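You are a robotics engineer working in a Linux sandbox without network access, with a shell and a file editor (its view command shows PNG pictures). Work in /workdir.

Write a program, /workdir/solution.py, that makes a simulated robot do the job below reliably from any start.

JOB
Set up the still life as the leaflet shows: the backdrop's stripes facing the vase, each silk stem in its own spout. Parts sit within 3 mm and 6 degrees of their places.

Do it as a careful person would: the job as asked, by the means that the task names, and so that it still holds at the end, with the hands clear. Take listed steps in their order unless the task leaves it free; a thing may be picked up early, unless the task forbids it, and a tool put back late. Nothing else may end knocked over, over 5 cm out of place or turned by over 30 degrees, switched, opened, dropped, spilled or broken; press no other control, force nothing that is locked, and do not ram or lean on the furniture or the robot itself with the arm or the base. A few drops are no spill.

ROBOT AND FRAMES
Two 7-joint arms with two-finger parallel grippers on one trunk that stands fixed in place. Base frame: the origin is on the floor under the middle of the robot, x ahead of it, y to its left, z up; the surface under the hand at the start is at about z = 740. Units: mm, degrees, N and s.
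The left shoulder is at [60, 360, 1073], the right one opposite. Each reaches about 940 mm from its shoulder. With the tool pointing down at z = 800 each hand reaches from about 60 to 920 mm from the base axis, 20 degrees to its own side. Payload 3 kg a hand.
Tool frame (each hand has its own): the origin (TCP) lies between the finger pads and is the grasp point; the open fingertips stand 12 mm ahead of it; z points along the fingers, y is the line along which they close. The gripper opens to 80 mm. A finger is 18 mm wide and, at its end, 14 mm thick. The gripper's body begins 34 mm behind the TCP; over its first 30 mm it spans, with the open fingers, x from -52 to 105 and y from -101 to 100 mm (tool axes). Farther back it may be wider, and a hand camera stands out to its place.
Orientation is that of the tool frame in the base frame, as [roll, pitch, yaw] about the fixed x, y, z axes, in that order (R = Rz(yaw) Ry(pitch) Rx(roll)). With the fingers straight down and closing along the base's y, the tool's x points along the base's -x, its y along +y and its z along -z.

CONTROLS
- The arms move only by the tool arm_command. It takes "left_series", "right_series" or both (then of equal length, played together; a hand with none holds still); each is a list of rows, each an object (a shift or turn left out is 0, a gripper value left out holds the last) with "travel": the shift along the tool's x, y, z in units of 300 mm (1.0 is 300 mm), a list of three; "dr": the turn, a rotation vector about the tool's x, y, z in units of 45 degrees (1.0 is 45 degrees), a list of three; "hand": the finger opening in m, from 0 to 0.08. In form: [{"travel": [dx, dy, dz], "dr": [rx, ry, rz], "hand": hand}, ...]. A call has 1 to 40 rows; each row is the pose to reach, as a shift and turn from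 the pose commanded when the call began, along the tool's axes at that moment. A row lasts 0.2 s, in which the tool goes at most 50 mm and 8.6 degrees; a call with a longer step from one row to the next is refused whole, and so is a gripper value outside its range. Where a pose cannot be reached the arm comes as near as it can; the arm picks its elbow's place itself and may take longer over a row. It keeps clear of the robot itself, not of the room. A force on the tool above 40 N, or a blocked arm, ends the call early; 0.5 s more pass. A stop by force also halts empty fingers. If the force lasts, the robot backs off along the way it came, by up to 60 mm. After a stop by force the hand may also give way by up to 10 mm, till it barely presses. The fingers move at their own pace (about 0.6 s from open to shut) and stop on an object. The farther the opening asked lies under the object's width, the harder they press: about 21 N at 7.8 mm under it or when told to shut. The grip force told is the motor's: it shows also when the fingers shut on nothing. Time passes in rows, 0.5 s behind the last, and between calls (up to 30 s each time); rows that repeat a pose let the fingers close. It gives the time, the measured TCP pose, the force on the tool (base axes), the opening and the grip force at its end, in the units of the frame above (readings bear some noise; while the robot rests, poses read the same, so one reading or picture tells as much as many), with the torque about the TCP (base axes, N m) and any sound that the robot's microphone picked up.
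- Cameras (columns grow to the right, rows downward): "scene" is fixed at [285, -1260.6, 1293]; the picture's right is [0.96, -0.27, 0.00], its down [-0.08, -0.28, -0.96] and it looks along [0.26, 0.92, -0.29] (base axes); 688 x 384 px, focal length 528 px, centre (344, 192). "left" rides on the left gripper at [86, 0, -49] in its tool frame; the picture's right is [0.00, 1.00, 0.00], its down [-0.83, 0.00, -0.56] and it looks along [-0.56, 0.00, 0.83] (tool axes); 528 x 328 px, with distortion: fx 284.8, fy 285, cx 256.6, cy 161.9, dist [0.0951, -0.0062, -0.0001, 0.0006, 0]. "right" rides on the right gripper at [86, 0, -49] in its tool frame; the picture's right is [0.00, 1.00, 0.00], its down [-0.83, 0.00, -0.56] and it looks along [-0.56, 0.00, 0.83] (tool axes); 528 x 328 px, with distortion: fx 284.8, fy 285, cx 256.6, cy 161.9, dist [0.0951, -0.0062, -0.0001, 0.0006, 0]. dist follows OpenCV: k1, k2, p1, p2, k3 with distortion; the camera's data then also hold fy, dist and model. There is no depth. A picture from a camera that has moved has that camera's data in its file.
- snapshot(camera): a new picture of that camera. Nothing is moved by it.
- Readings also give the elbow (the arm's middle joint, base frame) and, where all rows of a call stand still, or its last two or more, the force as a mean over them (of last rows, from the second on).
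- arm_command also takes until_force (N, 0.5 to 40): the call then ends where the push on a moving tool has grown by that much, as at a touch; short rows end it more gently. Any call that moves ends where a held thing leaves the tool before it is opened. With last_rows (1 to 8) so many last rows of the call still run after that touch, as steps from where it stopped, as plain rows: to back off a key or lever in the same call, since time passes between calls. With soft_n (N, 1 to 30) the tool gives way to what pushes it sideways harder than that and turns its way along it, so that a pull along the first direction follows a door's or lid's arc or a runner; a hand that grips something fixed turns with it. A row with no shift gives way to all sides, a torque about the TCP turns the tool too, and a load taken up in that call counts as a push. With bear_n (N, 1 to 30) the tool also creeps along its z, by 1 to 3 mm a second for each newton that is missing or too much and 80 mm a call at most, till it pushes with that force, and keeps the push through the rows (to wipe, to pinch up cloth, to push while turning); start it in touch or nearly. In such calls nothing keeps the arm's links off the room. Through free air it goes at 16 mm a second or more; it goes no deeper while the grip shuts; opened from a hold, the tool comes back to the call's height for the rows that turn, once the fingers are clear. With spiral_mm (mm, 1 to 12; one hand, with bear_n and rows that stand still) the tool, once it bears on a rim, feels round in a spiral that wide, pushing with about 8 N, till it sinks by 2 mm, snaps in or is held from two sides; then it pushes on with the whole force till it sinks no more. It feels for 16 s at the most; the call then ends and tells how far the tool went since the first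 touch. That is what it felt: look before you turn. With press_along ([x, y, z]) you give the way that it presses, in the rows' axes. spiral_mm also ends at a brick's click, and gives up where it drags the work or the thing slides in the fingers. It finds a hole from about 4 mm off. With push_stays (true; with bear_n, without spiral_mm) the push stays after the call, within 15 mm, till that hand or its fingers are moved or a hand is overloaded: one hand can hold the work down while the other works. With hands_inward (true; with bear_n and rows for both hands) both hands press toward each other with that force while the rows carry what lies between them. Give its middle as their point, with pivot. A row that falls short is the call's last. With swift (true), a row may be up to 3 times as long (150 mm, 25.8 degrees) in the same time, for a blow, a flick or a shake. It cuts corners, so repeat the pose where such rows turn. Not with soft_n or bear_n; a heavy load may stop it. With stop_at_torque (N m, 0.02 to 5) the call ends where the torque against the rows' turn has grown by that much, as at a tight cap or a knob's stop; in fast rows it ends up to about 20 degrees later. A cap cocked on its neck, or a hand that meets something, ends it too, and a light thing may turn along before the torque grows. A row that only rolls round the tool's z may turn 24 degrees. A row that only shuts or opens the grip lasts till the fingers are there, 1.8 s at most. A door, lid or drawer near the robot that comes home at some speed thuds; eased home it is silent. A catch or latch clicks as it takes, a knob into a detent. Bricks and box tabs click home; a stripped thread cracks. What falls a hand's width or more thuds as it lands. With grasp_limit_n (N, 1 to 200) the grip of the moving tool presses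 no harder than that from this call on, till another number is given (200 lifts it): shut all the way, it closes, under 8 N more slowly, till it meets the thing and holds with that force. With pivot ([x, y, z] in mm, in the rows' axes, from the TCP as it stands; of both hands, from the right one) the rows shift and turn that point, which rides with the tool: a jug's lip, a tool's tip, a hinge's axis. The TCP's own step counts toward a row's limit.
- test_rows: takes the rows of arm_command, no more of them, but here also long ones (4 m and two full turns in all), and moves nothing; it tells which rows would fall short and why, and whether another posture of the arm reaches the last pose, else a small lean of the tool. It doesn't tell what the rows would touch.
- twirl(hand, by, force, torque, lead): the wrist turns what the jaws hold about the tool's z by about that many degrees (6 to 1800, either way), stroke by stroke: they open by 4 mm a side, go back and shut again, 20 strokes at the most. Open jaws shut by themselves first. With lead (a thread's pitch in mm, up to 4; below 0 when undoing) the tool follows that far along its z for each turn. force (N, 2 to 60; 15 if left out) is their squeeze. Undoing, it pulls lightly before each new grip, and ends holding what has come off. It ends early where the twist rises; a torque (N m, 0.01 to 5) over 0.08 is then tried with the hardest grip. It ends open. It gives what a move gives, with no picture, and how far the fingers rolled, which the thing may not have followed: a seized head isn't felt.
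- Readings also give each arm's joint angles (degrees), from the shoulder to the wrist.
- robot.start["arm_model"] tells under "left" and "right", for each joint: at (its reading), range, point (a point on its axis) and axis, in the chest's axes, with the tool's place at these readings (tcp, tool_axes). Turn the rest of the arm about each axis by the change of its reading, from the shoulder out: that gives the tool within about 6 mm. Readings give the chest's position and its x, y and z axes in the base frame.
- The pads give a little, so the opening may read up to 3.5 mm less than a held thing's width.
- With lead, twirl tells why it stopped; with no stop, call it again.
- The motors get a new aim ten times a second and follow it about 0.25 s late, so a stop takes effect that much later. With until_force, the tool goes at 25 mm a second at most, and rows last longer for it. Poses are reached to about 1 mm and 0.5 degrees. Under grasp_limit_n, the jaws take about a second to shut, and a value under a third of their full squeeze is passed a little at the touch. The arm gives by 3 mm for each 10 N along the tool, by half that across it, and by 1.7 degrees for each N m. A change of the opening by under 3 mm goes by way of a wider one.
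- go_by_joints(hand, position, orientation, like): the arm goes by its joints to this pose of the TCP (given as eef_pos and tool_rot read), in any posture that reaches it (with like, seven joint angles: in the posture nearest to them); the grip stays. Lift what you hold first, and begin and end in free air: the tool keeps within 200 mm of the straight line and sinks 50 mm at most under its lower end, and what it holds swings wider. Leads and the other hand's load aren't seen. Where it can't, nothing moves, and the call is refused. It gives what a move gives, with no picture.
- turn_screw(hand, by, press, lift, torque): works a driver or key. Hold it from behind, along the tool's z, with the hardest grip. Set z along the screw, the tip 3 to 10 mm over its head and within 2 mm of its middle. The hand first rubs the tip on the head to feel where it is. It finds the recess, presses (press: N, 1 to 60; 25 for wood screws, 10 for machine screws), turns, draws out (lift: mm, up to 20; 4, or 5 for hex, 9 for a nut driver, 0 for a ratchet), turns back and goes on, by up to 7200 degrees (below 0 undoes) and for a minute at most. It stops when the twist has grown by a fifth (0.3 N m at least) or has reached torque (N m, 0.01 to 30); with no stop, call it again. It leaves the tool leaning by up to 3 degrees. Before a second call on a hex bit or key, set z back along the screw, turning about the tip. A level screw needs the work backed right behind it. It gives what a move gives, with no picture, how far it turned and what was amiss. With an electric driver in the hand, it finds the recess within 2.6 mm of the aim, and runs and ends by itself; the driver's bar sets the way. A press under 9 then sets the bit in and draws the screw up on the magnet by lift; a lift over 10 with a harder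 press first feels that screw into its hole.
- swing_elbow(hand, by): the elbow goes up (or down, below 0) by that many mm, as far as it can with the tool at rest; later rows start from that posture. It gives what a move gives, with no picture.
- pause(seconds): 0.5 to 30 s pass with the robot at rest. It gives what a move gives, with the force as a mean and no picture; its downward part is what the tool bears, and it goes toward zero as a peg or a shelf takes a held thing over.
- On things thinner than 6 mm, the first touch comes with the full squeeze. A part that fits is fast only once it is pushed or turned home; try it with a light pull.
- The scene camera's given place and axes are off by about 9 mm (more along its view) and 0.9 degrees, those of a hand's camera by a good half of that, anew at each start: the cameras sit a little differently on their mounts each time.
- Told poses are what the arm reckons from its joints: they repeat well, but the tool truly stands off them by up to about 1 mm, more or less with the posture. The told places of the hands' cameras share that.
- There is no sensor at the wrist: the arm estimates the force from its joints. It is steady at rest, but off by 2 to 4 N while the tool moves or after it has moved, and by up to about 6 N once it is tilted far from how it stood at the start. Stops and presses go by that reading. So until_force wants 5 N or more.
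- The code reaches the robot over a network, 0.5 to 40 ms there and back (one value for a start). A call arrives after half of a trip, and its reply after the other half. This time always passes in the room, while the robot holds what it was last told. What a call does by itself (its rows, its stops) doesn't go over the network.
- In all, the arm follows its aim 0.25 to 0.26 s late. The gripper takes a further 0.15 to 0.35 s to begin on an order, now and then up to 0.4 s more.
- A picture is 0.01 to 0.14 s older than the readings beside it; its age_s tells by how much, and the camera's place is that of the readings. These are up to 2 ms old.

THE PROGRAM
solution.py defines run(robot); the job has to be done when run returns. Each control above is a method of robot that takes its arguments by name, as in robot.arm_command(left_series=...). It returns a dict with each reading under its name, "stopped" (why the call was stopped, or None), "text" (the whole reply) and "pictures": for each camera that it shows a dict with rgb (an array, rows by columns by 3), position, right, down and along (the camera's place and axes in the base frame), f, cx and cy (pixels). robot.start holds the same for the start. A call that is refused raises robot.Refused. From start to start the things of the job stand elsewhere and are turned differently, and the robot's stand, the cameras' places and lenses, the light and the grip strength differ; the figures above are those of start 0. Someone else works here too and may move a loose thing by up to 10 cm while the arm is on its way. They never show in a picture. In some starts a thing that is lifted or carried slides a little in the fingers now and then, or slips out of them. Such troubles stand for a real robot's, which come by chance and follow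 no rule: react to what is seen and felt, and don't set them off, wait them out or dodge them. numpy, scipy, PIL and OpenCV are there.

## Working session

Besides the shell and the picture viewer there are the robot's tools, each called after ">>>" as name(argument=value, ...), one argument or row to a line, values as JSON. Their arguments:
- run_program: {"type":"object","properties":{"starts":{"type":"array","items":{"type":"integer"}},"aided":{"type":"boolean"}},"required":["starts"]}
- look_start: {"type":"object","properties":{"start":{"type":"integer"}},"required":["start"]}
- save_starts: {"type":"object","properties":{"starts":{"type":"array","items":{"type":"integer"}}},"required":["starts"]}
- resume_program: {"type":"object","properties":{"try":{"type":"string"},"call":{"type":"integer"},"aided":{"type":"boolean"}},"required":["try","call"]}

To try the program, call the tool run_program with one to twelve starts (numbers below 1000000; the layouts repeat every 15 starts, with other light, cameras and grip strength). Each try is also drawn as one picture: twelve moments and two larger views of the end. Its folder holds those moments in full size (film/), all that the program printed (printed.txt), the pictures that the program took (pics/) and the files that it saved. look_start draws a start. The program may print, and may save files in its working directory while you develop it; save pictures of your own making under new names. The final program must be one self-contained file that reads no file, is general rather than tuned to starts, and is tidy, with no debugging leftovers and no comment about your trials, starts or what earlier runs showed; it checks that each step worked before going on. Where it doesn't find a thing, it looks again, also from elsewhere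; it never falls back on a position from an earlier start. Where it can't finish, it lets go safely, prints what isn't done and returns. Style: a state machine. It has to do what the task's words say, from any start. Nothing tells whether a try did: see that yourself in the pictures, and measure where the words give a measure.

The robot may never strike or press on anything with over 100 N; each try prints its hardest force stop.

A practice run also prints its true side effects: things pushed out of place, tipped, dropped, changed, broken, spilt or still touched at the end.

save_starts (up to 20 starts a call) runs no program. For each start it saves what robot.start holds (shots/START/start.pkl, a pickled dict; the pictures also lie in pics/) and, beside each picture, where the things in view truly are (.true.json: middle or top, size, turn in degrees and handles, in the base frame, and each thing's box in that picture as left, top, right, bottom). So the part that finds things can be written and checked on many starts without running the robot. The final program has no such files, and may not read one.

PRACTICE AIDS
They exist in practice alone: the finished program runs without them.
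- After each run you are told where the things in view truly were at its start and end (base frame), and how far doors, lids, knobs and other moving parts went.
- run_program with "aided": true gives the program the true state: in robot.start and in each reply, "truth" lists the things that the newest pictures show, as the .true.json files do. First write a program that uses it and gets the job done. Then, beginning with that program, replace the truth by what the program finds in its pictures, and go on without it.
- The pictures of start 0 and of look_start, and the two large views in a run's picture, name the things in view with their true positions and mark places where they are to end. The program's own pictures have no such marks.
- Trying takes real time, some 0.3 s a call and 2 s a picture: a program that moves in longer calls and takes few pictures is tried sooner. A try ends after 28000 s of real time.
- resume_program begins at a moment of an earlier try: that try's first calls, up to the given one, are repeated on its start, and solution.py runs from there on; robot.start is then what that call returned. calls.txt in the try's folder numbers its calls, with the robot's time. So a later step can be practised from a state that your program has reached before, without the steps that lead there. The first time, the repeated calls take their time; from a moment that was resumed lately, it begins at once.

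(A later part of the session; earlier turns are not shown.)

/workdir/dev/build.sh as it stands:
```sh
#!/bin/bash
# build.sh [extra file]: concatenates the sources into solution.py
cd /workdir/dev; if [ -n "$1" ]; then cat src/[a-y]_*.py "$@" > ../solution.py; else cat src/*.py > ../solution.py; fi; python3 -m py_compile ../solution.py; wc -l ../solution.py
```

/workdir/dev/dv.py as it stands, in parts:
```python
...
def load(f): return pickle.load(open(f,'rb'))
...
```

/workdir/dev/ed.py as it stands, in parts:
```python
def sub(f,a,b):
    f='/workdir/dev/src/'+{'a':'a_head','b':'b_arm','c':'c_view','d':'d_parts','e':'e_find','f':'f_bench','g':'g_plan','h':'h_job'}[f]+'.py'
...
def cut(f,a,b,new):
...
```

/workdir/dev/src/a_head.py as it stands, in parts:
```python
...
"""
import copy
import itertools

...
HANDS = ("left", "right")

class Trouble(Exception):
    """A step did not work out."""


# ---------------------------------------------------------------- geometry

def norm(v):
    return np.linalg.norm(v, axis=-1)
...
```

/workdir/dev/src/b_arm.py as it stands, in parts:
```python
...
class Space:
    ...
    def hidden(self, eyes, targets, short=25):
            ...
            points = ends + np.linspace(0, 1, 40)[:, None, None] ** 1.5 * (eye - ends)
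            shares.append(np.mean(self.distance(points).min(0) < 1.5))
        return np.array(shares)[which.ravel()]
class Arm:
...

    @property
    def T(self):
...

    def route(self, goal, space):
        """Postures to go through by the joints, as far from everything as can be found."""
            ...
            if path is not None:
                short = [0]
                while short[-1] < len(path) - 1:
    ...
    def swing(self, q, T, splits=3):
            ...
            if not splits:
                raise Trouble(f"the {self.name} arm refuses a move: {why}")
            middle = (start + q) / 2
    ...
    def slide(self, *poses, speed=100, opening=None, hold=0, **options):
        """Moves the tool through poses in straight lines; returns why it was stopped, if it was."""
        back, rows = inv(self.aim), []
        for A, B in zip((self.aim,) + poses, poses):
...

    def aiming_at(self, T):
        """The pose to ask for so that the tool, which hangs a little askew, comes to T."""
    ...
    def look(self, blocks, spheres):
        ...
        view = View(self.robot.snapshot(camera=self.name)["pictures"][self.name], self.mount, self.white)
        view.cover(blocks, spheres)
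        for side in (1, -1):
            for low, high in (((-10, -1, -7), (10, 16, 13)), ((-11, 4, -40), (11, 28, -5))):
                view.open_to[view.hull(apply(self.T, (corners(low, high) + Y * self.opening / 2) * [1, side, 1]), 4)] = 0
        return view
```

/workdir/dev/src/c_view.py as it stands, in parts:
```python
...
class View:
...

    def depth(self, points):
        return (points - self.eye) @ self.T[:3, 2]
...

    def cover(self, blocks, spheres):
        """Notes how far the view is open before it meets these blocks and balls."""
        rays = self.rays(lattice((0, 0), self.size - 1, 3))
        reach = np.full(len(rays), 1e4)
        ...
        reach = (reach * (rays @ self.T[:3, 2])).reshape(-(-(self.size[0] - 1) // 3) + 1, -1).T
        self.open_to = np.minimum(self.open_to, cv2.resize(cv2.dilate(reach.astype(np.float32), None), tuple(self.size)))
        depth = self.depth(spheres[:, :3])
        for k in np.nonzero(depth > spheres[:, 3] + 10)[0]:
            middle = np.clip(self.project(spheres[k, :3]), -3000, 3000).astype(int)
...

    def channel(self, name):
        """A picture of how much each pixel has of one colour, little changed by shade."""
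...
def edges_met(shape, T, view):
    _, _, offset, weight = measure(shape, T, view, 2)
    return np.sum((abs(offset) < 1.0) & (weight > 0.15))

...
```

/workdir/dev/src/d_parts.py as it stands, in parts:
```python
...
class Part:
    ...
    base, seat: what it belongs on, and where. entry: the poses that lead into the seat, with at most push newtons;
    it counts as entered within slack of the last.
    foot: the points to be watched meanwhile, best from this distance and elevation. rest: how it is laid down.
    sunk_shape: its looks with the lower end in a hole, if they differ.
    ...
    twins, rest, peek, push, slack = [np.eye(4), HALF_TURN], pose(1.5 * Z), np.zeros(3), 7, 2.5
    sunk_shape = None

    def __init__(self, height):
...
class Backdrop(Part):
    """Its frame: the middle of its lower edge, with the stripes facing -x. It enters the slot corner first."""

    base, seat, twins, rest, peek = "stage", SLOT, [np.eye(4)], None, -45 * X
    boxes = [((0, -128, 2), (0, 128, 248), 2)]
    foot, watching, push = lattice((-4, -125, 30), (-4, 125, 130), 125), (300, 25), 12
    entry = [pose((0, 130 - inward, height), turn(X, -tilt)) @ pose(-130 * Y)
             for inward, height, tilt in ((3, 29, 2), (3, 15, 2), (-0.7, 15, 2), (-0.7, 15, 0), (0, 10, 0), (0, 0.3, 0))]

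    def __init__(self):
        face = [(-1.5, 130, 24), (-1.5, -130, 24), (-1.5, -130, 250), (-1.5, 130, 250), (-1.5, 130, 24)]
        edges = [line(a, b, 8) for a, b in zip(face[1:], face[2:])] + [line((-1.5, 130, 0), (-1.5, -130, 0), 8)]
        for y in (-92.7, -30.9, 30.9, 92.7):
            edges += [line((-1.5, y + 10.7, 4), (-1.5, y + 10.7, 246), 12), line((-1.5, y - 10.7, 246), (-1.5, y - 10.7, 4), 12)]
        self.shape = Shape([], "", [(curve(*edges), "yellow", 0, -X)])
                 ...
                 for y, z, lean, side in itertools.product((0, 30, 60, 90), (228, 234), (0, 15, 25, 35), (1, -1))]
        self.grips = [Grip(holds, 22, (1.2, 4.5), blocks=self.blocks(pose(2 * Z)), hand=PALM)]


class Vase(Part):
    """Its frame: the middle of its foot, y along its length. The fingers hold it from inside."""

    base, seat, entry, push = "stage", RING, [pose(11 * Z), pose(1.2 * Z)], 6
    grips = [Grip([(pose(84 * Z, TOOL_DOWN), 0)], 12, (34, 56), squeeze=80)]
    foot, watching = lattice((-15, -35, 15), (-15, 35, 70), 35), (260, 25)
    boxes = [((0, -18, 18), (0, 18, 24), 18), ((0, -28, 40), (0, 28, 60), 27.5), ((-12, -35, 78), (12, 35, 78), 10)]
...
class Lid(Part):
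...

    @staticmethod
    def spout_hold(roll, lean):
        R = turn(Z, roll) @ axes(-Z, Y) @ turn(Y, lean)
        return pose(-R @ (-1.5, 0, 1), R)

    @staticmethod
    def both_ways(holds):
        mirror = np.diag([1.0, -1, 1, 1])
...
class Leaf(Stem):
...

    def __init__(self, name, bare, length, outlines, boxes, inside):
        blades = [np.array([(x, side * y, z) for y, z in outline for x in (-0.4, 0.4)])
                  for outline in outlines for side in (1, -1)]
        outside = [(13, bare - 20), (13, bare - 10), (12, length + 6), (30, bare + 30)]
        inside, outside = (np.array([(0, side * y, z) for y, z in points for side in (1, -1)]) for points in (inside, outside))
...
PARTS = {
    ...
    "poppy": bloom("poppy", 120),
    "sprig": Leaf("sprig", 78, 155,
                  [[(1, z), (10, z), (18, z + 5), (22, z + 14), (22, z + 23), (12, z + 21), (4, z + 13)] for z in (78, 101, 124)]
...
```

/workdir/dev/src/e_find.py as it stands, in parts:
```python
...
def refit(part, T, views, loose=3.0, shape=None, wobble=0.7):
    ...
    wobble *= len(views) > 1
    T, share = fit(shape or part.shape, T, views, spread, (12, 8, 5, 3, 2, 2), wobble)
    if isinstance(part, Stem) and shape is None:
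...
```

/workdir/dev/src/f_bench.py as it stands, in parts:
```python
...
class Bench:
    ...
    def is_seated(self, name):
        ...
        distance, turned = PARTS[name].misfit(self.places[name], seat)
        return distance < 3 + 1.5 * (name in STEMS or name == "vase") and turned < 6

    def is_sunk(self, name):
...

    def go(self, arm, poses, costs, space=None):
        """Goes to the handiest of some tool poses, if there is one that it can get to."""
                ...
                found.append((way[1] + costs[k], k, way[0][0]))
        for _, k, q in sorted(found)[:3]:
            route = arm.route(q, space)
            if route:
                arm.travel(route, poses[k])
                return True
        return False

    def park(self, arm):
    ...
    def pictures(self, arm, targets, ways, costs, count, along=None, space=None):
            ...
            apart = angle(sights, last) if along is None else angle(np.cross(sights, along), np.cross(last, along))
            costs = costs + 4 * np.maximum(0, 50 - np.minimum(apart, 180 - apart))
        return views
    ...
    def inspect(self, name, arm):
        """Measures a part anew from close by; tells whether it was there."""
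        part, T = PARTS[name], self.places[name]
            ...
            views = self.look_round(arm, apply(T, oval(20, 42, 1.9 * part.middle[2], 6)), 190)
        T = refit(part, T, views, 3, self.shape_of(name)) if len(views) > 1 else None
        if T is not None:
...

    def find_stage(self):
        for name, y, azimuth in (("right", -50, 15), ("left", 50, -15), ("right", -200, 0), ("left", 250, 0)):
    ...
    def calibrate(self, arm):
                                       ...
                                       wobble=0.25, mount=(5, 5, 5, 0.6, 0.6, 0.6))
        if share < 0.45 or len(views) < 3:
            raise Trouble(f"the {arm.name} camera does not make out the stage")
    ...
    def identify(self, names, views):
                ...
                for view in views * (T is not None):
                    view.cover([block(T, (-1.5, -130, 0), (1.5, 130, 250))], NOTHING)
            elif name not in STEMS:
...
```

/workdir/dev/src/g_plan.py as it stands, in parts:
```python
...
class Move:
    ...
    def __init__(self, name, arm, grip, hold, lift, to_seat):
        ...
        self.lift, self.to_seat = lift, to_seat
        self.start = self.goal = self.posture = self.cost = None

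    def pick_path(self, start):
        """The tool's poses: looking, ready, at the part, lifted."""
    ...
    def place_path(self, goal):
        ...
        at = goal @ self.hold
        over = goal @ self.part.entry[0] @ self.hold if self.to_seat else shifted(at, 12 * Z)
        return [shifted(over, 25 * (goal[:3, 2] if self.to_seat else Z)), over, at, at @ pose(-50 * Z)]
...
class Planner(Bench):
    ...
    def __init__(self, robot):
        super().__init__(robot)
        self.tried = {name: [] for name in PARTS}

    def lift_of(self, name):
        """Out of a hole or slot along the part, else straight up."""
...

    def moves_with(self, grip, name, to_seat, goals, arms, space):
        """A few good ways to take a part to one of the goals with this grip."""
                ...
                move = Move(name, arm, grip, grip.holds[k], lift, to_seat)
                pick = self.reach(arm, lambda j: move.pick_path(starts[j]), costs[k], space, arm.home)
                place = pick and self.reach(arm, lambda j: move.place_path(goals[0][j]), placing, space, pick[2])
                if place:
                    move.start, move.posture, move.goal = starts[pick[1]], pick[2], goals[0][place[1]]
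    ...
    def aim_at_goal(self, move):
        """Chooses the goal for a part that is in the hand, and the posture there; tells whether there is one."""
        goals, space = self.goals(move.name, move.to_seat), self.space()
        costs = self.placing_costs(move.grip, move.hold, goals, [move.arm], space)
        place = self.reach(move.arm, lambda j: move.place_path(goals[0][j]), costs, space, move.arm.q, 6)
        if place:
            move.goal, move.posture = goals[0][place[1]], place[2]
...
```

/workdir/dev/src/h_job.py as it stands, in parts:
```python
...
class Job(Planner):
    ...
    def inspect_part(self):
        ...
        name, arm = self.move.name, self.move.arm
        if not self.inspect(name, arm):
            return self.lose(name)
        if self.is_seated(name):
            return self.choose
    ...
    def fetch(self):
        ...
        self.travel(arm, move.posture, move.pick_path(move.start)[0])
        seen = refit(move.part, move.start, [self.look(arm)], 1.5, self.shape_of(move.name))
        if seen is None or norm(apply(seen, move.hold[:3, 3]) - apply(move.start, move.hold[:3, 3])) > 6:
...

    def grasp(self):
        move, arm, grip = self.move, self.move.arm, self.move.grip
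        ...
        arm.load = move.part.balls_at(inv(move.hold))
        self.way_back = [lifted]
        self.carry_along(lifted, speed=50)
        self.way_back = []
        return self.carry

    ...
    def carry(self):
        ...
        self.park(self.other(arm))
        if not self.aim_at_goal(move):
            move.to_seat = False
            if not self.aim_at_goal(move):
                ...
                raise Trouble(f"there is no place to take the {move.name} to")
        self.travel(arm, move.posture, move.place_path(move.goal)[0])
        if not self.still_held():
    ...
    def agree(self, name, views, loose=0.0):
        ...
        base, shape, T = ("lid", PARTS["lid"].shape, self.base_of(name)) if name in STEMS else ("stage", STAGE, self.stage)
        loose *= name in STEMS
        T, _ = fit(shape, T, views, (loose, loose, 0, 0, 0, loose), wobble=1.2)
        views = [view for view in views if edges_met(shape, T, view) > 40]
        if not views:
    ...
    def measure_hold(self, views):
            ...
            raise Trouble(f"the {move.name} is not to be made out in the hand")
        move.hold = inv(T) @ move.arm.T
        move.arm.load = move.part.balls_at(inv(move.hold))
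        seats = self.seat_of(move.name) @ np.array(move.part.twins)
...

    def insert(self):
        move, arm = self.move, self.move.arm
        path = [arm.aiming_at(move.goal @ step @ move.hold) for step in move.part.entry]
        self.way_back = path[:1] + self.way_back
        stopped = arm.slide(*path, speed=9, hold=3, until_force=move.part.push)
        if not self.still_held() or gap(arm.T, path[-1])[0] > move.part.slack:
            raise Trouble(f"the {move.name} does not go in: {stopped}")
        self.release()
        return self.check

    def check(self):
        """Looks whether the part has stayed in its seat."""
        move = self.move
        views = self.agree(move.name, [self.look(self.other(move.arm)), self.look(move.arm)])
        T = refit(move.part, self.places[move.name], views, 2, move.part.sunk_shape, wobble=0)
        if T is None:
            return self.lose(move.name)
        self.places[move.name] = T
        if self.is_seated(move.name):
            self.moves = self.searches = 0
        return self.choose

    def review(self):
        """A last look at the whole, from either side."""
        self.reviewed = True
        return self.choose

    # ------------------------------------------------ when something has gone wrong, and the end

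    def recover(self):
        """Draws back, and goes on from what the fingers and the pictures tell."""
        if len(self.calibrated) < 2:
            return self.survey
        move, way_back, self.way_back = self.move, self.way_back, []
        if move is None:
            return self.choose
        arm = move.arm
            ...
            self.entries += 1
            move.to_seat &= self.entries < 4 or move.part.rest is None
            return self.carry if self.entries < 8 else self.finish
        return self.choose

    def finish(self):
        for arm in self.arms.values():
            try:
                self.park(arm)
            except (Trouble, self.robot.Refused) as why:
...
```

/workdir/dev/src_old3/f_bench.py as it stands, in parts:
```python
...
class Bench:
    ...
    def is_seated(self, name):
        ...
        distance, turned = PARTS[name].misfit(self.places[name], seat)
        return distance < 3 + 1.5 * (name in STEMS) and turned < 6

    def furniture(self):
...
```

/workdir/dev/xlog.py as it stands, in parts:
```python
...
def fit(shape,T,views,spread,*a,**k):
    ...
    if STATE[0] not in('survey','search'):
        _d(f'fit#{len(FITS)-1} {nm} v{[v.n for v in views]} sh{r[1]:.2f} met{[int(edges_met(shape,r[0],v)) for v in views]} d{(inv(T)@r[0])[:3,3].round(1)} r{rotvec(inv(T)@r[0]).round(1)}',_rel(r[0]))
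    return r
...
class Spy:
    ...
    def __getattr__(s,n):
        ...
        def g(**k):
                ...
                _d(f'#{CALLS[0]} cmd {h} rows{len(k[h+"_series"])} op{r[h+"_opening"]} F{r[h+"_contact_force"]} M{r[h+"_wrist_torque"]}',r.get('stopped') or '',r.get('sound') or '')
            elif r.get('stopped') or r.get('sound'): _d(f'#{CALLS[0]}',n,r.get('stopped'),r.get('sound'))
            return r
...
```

View /tmp/o.png

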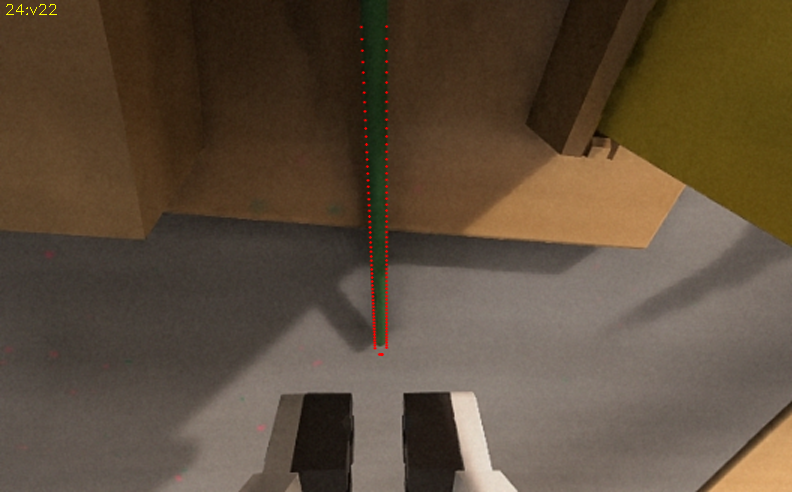

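```bash
cd /workdir/dev; python3 - <<'E'
from ed import *
# --- arm
sub('a','''class Trouble(Exception):
    """A step did not work out."""
''','''class Trouble(Exception):
    """A step did not work out."""


class Barred(Trouble):
    """The robot would not make a move."""
''')
sub('b','raise Trouble(f"the {self.name} arm refuses','raise Barred(f"the {self.name} arm refuses')
cut('b','    def route(self, goal, space):','                short = [0]','''    def route(self, goal, space, bounds=None):
        """Postures to go through by the joints, as far from everything as can be found.

        bounds: two corners of a box in which the load is to stay, if it can.
        """
        hand, start = self.hand, self.q
        ends = np.array([start, goal])
        tight = self.room(ends, space, hand)

        def load_at(q):
            p, R, _ = self.chain.place(q)
            return R @ self.load[:, :3].mean(0) + p

        def free(a, b, margin):
            q = np.linspace(a, b, int(norm((b - a) * self.WEIGHTS) / 2.5) + 2)
            if bounded and not (abs(load_at(q) - (box.max(0) + box.min(0)) / 2) < np.ptp(box, axis=0) / 2 + 15).all():
                return False
            away = norm((q[:, None] - ends) * self.WEIGHTS)
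            need = np.minimum(margin, (tight - 3 + 0.8 * away).min(1))
            return all((self.room(q[k::4], space, hand) > need[k::4]).all() for k in range(min(4, len(q))))

        attempts = [(35, 120, False), (22, 400, False), (12, 700, False)]
        if bounds is not None:
            box, attempts = np.r_[bounds, load_at(ends)], [(35, 120, True), (22, 400, True)] + attempts[1:]
        for margin, tries, bounded in attempts:
            path = ends if free(start, goal, margin) else self.grow(ends, lambda a, b: free(a, b, margin), tries)
            if path is not None:
''')
cut('b','        back, rows = inv(self.aim), []','    def aiming_at','''        path = []
        for A, B in zip((self.aim,) + poses, poses):
            distance, turned = gap(A, B)
            count = int(np.ceil(max(distance / (0.2 * speed), turned / min(7.5, 0.06 * speed), 1)))
            path += [between(A, B, (k + 1) / count) for k in range(count)]
        while len(path) + hold > 40:
            path = path[::-2][::-1]
        rows = [{"travel": (T[:3, 3] / 300).tolist(), "dr": (rotvec(T) / 45).tolist()}
                for T in inv(self.aim) @ np.array(path + path[-1:] * hold)]
        if opening is not None:
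            rows[0]["hand"] = float(np.clip(opening, 0, 80)) / 1000
        stopped = self.note(self.robot.arm_command(**{self.name + "_series": rows}, **options))
        if stopped and "on the row's line" in stopped:
            passed = [between(A, B, s) for A, B in zip([self.aim] + path, path) for s in np.linspace(0, 1, 9)]
            self.aim = min(passed, key=lambda T: norm(T[:3, 3] - self.T[:3, 3]))
        else:
            self.aim = self.T if stopped else poses[-1]
        self.settled = hold >= 3 and not stopped
        return stopped

''')
sub('b','self.distance(points).min(0) < 1.5','self.distance(points).min(0) < 2.5')
# --- view
sub('c','''    def depth(self, points):''','''    def behind(self, spheres):
        """The same view without what these balls cover."""
        view = copy.copy(self)
        view.open_to = self.open_to.copy()
        depth = self.depth(spheres[:, :3])
        for k in np.nonzero(depth > spheres[:, 3] + 10)[0]:
            middle = np.clip(self.project(spheres[k, :3]), -3000, 3000).astype(int)
            mask = cv2.circle(np.zeros(self.open_to.shape, np.uint8), middle.tolist(),
                              int(self.f[0] * spheres[k, 3] / depth[k] + 2), 1, -1)
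            np.minimum(view.open_to, depth[k] - spheres[k, 3], out=view.open_to, where=mask > 0)
        return view

    def depth(self, points):''')
cut('c','    def cover(self, blocks, spheres):','        rays = self.rays(lattice','''    def cover(self, blocks):
        """Notes how far the view is open before it meets these blocks."""
''')
cut('c','''tuple(self.size)))
        depth = self.depth(spheres[:, :3])''','    def channel','''tuple(self.size)))

''')
sub('b','''        view.cover(blocks, spheres)
''','''        view.cover(blocks)
''')
sub('b','''[1, side, 1]), 4)] = 0
        return view''','''[1, side, 1]), 4)] = 0
        return view.behind(spheres)''')
sub('f','(1.5, 130, 250))], NOTHING)','(1.5, 130, 250))])')
sub('c','''    _, _, offset, weight = measure(shape, T, view, 2)
    return np.sum((abs(offset) < 1.0) & (weight > 0.15))''','''    """For each point of a shape that is in view, whether its edge is found there."""
    _, _, offset, weight = measure(shape, T, view, 2)
    return (abs(offset) < 1.0) & (weight > 0.15)''')
# --- parts
sub('d','''    it counts as entered within slack of the last.
''','''    it counts as entered within slack of the last. nudges: the shifts to try where it catches on the way.
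    vague: by how much a picture has to differ from the reckoned hold to be believed.
''')
sub('d','''    sunk_shape = None
''','''    sunk_shape, vague = None, 0
    nudges = [0.9 * way for way in (X, -X, Y, -Y)]
''')
cut('d','    """Its frame: the middle of its lower edge, with the stripes','    def __init__(self):\n        face','''    """Its frame: the middle of its lower edge, with the stripes facing -x.

    It enters the slot corner first, and ends against the slot's back wall, which keeps it upright.
    """

    base, seat, twins, rest, peek = "stage", SLOT, [np.eye(4)], None, -45 * X
    boxes = [((0, -128, 2), (0, 128, 248), 2)]
    foot, watching = lattice((-4, -125, 30), (-4, 125, 130), 125), (300, 25)
    nudges = [by * X for by in (-0.8, 0.8, -1.6, 1.6)] + [1.5 * Y, -1.5 * Y]
    entry = [pose((back, 130 - inward, height), turn(X, -tilt)) @ pose(-130 * Y) for back, inward, height, tilt in (
        (0, 3, 29, 2), (0, 3, 15, 2), (0, -0.7, 15, 2), (0, -0.7, 14, 0), (0, 0, 8, 0), (1.3, 0, -0.7, 0))]

''')
sub('d','''blocks=self.blocks(pose(2 * Z)), hand=PALM)]
''','''blocks=self.blocks(pose(2 * Z)), hand=PALM)]

    def misfit(self, T, seat):
        return gap(T @ pose(self.middle), seat @ pose(self.middle))
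''')
sub('d','''[pose(11 * Z), pose(1.2 * Z)], 6
''','''[pose(11 * Z), pose(1.2 * Z)], 6
    vague, nudges = 2.5, [1.6 * way for way in (Y, -Y, X, -X)]
''')
cut('d','    def __init__(self, name, bare, length, outlines, boxes, inside):','        outside = [','''    def __init__(self, name, bare, length, outlines, boxes, inside):
        blades = [np.array([(x, y, z) for y, z in outline for x in (-0.4, 0.4)]) for outline in outlines]
''')
cut('d','    "sprig": Leaf(','}\nSTEMS','''    "sprig": Leaf("sprig", 80, 155,
                  [[(side * y, z + foot + 2.1 * side) for y, z in ((1, 2), (7, 0), (14, 2), (20, 9), (23, 17), (23, 24), (14, 22),
                                                                   (6, 17), (1.5, 9))]
                   for foot in (81.5, 104.5, 127.5) for side in (1, -1)]
                  + [[(0, 126), (8, 138), (6, 149), (0, 155), (-6, 149), (-8, 138)]],
                  [(21, 83, 152)], [(12, 92), (12, 115), (12, 138), (3, 145)]),
    "fern": Leaf("fern", 82, 158, [[(side * y, z) for y, z in ((10, 83.5), (19.5, 93), (13, 118), (6.5, 147), (0, 158))
                                    for side in (1, -1)]],
                 [(20, 86, 108), (12, 108, 132), (5, 132, 155)], [(7, 87), (13, 90), (9, 102), (7, 118), (3, 138)]),
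''')
# --- finding
cut('e','    T, share = fit(shape or part.shape, T, views, spread','    if share < 0.4','''    reaches = (12, 8, 5, 3, 2, 2)
    if isinstance(part, Leaf):
        T = max((fit(shape or part.shape, T @ twin, views, spread, reaches) for twin in part.twins), key=lambda f: f[1])[0]
        reaches = (5, 3, 2, 2)
    T, share = fit(shape or part.shape, T, views, spread, reaches, wobble)
    if isinstance(part, Stem) and shape is None:
        shifts = np.arange(-24.0, 25)
        scores = evidence(views, [T @ pose(s * Z) for s in shifts], part.ends) - 0.005 * abs(shifts)
        T, share = fit(part.shape, T @ pose(shifts[np.argmax(scores)] * Z), views, spread, (5, 3, 2, 2), wobble)
''')
# --- bench
sub('f','''        return distance < 3 + 1.5 * (name in STEMS or name == "vase") and turned < 6
''','''        return distance < 3 + 1.5 * (name in STEMS) and turned < 6
''')
sub('f','''            if route:
                arm.travel(route, poses[k])
                return True
        return False''','''            if route:
                with contextlib.suppress(Barred):
                    arm.travel(route, poses[k])
                    return True
        return False''')
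sub('f','sorted(found)[:3]','sorted(found)[:5]')
sub('a','import copy\n','import contextlib\nimport copy\n')
sub('f','''    def go(self, arm''','''    def clear_of_stems(self, views, name):
        """The views without what the stems cover, but for this one."""
        spheres = [PARTS[other].balls_at(T) for other, T in self.places.items() if other in STEMS and other != name]
        return [view.behind(np.concatenate([NOTHING, *spheres])) for view in views]

    def go(self, arm''')
sub('f','''np.maximum(0, 50 - np.minimum(apart, 180 - apart))''','''np.maximum(0, 45 - np.minimum(apart, 180 - apart))''')
sub('f','''        """Measures a part anew from close by; tells whether it was there."""''','''        """Measures a part anew from close by; returns the views, or none if it was not there."""''')
cut('f','        T = refit(part, T, views, 3, self.shape_of(name))','    def find_stage','''        views = self.clear_of_stems(views, name)
        T = refit(part, T, views, 3, self.shape_of(name)) if len(views) > 1 else None
        if T is None:
            return []
        self.places[name] = T
        return views

''')
# --- planner
sub('g','''        self.start = self.goal = self.posture = self.cost = None
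''','''        self.start = self.goal = self.posture = self.cost = None
        self.taken_at = self.lifted_posture = None
''')
cut('g','        over = goal @ self.part.entry[0] @ self.hold if','    @property','''        if self.to_seat:
            over = goal @ self.part.entry[0] @ self.hold
            return [shifted(over, 25 * goal[:3, 2]), over, at, at @ pose(-50 * Z)]
        return [shifted(at, self.lift), shifted(at, self.lift / 4), at, at @ pose(-50 * Z)]

''')
sub('g','''        self.tried = {name: [] for name in PARTS}
''','''        self.tried = {name: [] for name in PARTS}
        self.failures = {(name, hand): 0 for name in PARTS for hand in HANDS}
''')
sub('g','''    def moves_with(''','''    @staticmethod
    def crossing(arm, poses):
        """The cost of coming to a seat from the other arm's side, where that one has to watch."""
        inward = poses[:, 1, 2] * (1 if arm.name == "left" else -1)
        return np.where(inward > 0.5, np.inf, 250 * np.maximum(0, inward - 0.15))

    def moves_with(''')
sub('g','''                pick = self.reach(arm, lambda j: move.pick_path(starts[j]), costs[k], space, arm.home)
                place = pick and self.reach(arm, lambda j: move.place_path(goals[0][j]), placing, space, pick[2])
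''','''                ends = placing + (self.crossing(arm, goals[0] @ move.hold) + 60 * self.failures[name, arm.name] if to_seat else 0)
                pick = ends.min() < np.inf and self.reach(arm, lambda j: move.pick_path(starts[j]), costs[k], space, arm.home)
                place = pick and self.reach(arm, lambda j: move.place_path(goals[0][j]), ends, space, pick[2])
''')
sub('g','''        place = self.reach(move.arm, lambda j: move.place_path(goals[0][j]), costs, space, move.arm.q, 6)
''','''        if move.to_seat:
            costs += np.minimum(self.crossing(move.arm, goals[0] @ move.hold), 200)
        place = self.reach(move.arm, lambda j: move.place_path(goals[0][j]), costs, space, move.arm.q, 6)
''')
sub('g','''        goals, space = self.goals(move.name, move.to_seat), self.space()
''','''        goals, space = self.goals(move.name, move.to_seat), self.space()
        if not len(goals[0]):
            return False
''')
# --- job
sub('h','''        if not self.inspect(name, arm):
            return self.lose(name)
        if self.is_seated''','''        self.views = self.inspect(name, arm)
        if not self.views:
            return self.lose(name)
        if self.is_seated''')
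cut('h','        seen = refit(move.part, move.start, [self.look(arm)]','    def grasp(self):','''        view, shape = self.clear_of_stems([self.look(arm)], move.name)[0], self.shape_of(move.name)
        told = view.T
        seen = refit(move.part, move.start, self.views + [view], 1.5, shape)
        met = [] if seen is None else edges_met(shape or move.part.shape, seen, view)
        if sum(met) < 5 + 0.25 * len(met):
            return self.lose(move.name)
        seen = told @ inv(view.T) @ seen
        if isinstance(move.part, Leaf):
            seen = min((seen @ twin for twin in move.part.twins), key=lambda T: gap(T, move.start)[1])
        move.start = self.places[move.name] = seen
        return self.grasp

    def travel(self, arm, posture, T):
        """Goes to a pose; a load stays low and over the board."""
        bounds = apply(self.stage, [(-150, -330, 0), (120, 330, 230)]) if self.holding else None
        route = arm.route(posture, self.space(arm), bounds)
        if route is None:
            raise Trouble(f"the {arm.name} arm finds no free way")
        arm.travel(route, T)

''')
sub('h','''        self.way_back = [lifted]
        self.carry_along(lifted, speed=50)
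        self.way_back = []
''','''        move.taken_at, self.way_back = at, [lifted]
        self.carry_along(lifted, speed=50)
        move.lifted_posture, self.way_back = arm.q, []
''')
cut('h','''        if not self.aim_at_goal(move):
            move.to_seat = False''','        self.travel(arm, move.posture, move.place_path','''        move.to_seat = move.to_seat and self.aim_at_goal(move)
        if not move.to_seat and not self.aim_at_goal(move):
            move.goal, move.posture = move.taken_at @ inv(move.hold), move.lifted_posture
''')
sub('h','''        loose *= name in STEMS
''','''        loose, views = loose * (name in STEMS), self.clear_of_stems(views, name)
''')
sub('h','edges_met(shape, T, view) > 40]','edges_met(shape, T, view).sum() > 35]')
cut('h','        move.hold = inv(T) @ move.arm.T\n','        move.arm.load = move.part.balls_at','''        T = min((T @ twin for twin in move.part.twins), key=lambda T: gap(T, move.held)[1])
        if max(gap(T, move.held)[0], angle(T[:3, 2], move.held[:3, 2])) > move.part.vague:
            move.hold = inv(T) @ move.arm.T
''')
cut('h','    def insert(self):','    def review(self):','''    def insert(self):
        """Leads the part in step by step; where it catches, it is drawn back and tried a little to the side."""
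        move, arm, part = self.move, self.move.arm, self.move.part
        self.way_back = [move.goal @ part.entry[0] @ move.hold] + self.way_back
        for start, end in zip(part.entry, part.entry[1:]):
            goal = move.goal
            for nudge in [None, *part.nudges]:
                move.goal = goal if nudge is None else goal @ pose(nudge)
                before, after = (arm.aiming_at(move.goal @ step @ move.hold) for step in (start, end))
                if nudge is not None:
                    self.carry_along(before, speed=15, hold=2)
                stopped = arm.slide(before, after, speed=9, hold=2, until_force=part.push)
                if not self.still_held():
                    raise Trouble(f"the {move.name} has slipped out")
                if not stopped or end is part.entry[-1] and gap(arm.T, after)[0] < part.slack:
                    break
            else:
                raise Trouble(f"the {move.name} does not go in")
        self.release()
        return self.check

    def check(self):
        """Looks whether the part has stayed in its seat."""
        move, watcher = self.move, self.other(self.move.arm)
        views = [self.look(watcher), self.look(move.arm)]
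        self.park(move.arm)
        views += self.watch(watcher, apply(move.goal, move.part.foot), *move.part.watching, count=1)
        T = refit(move.part, self.places[move.name], self.agree(move.name, views), 2, move.part.sunk_shape, wobble=0)
        if T is None:
            return self.lose(move.name)
        self.places[move.name] = T
        if self.is_seated(move.name):
            self.moves = self.searches = 0
        return self.choose

''')
sub('h','''            move.to_seat &= self.entries < 4 or move.part.rest is None
''','''            self.failures[move.name, arm.name] += move.to_seat and self.entries == 3
            move.to_seat &= self.entries < 3
''')
sub('h','''    def finish(self):
        for arm in self.arms.values():
            try:
''','''    def let_go(self):
        """Lowers the part till it rests on something, and leaves it there."""
        arm = self.move.arm
        for _ in range(4):
            if arm.slide(shifted(arm.aim, -100 * Z), speed=25, until_force=6):
                break
        self.release()

    def finish(self):
        for arm in self.arms.values():
            try:
                if self.holding:
                    self.let_go()
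''')
E
sed -i 's/int(edges_met(shape,r\[0\],v))/int(edges_met(shape,r[0],v).sum())/' xlog.py
python3 - <<'E'
s=open('/workdir/dev/xlog.py').read()
s=s.replace("""            elif r.get('stopped') or r.get('sound'): _d""","""            elif n=='go_by_joints' and JOB[0].holding and JOB[0].move.arm.name==k['hand']:
                a=JOB[0].move.arm; a.note(r); _d(f'#{CALLS[0]} carry to',apply(inv(JOB[0].stage)@a.T,a.load[:,:3].mean(0)).round(),r.get('stopped') or '',r.get('sound') or '')
            elif r.get('stopped') or r.get('sound'): _d""")
open('/workdir/dev/xlog.py','w').write(s)
E
./build.sh xlog.py; timeout 550 python3 t10.py 0 1 4 6 8 11
```

```text
2139 ../solution.py
0 | poppy->ASIDE l 124 o11 s51 b-0 0s | backdrop l 55 0s | vase r 42 0s | lid r 53 0s | rose r 143 o11 s74 b10 0s | daisy l 95 o11 s59 b10 0s | poppy r 70 o11 s65 b10 0s | sprig r 157 o11 s65 b24 0s | fern l 91 o11 s65 b24 0s
1 | backdrop l 73 0s | poppy->ASIDE r 60 o11 s60 b10 0s | vase r 30 0s | lid l 50 0s | daisy->ASIDE r 52 o11 s66 b10 1s | rose r 146 o11 s67 b10 0s | daisy r 85 o11 s53 b20 0s | poppy r 60 o11 s52 b10 0s | sprig r 144 o11 s65 b24 0s | fern l 85 o11 s65 b24 0s
4 | poppy->ASIDE l 126 o11 s38 b12 2s | backdrop l 64 1s | vase r 53 0s | lid r 58 0s | rose l 175 o11 s53 b10 0s | daisy l 124 o11 s67 b10 0s | poppy r 72 o11 s52 b10 0s | sprig r 178 o11 s65 b24 0s | fern l 101 o11 s65 b24 0s
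6 | rose->ASIDE l 171 o11 s81 b-36 2s | backdrop l 39 0s | vase r 37 0s | lid r 47 0s | rose r 93 o11 s53 b20 0s | daisy l 95 o11 s52 b10 0s | poppy r 110 o11 s67 b10 0s | sprig r 241 o11 s61 b24 0s | fern l 97 o11 s65 b24 0s
8 | lid->ASIDE r 118 0s | backdrop r 84 3s | vase r 46 0s | lid r 52 0s | rose l 166 o11 s65 b-0 0s | daisy l 99 o11 s68 b20 0s | poppy r 85 o11 s59 b10 0s | sprig r 142 o11 s65 b24 0s | fern l 94 o11 s65 b24 0s
11 | poppy->ASIDE l 82 o11 s110 b24 1s | backdrop l 65 0s | vase r 43 0s | lid r 53 0s | rose l 112 o11 s73 b10 0s | daisy l 148 o11 s53 b10 0s | poppy r 68 o11 s65 b10 0s | sprig r 148 o11 s65 b24 0s | fern l 89 o11 s65 b24 0s
```

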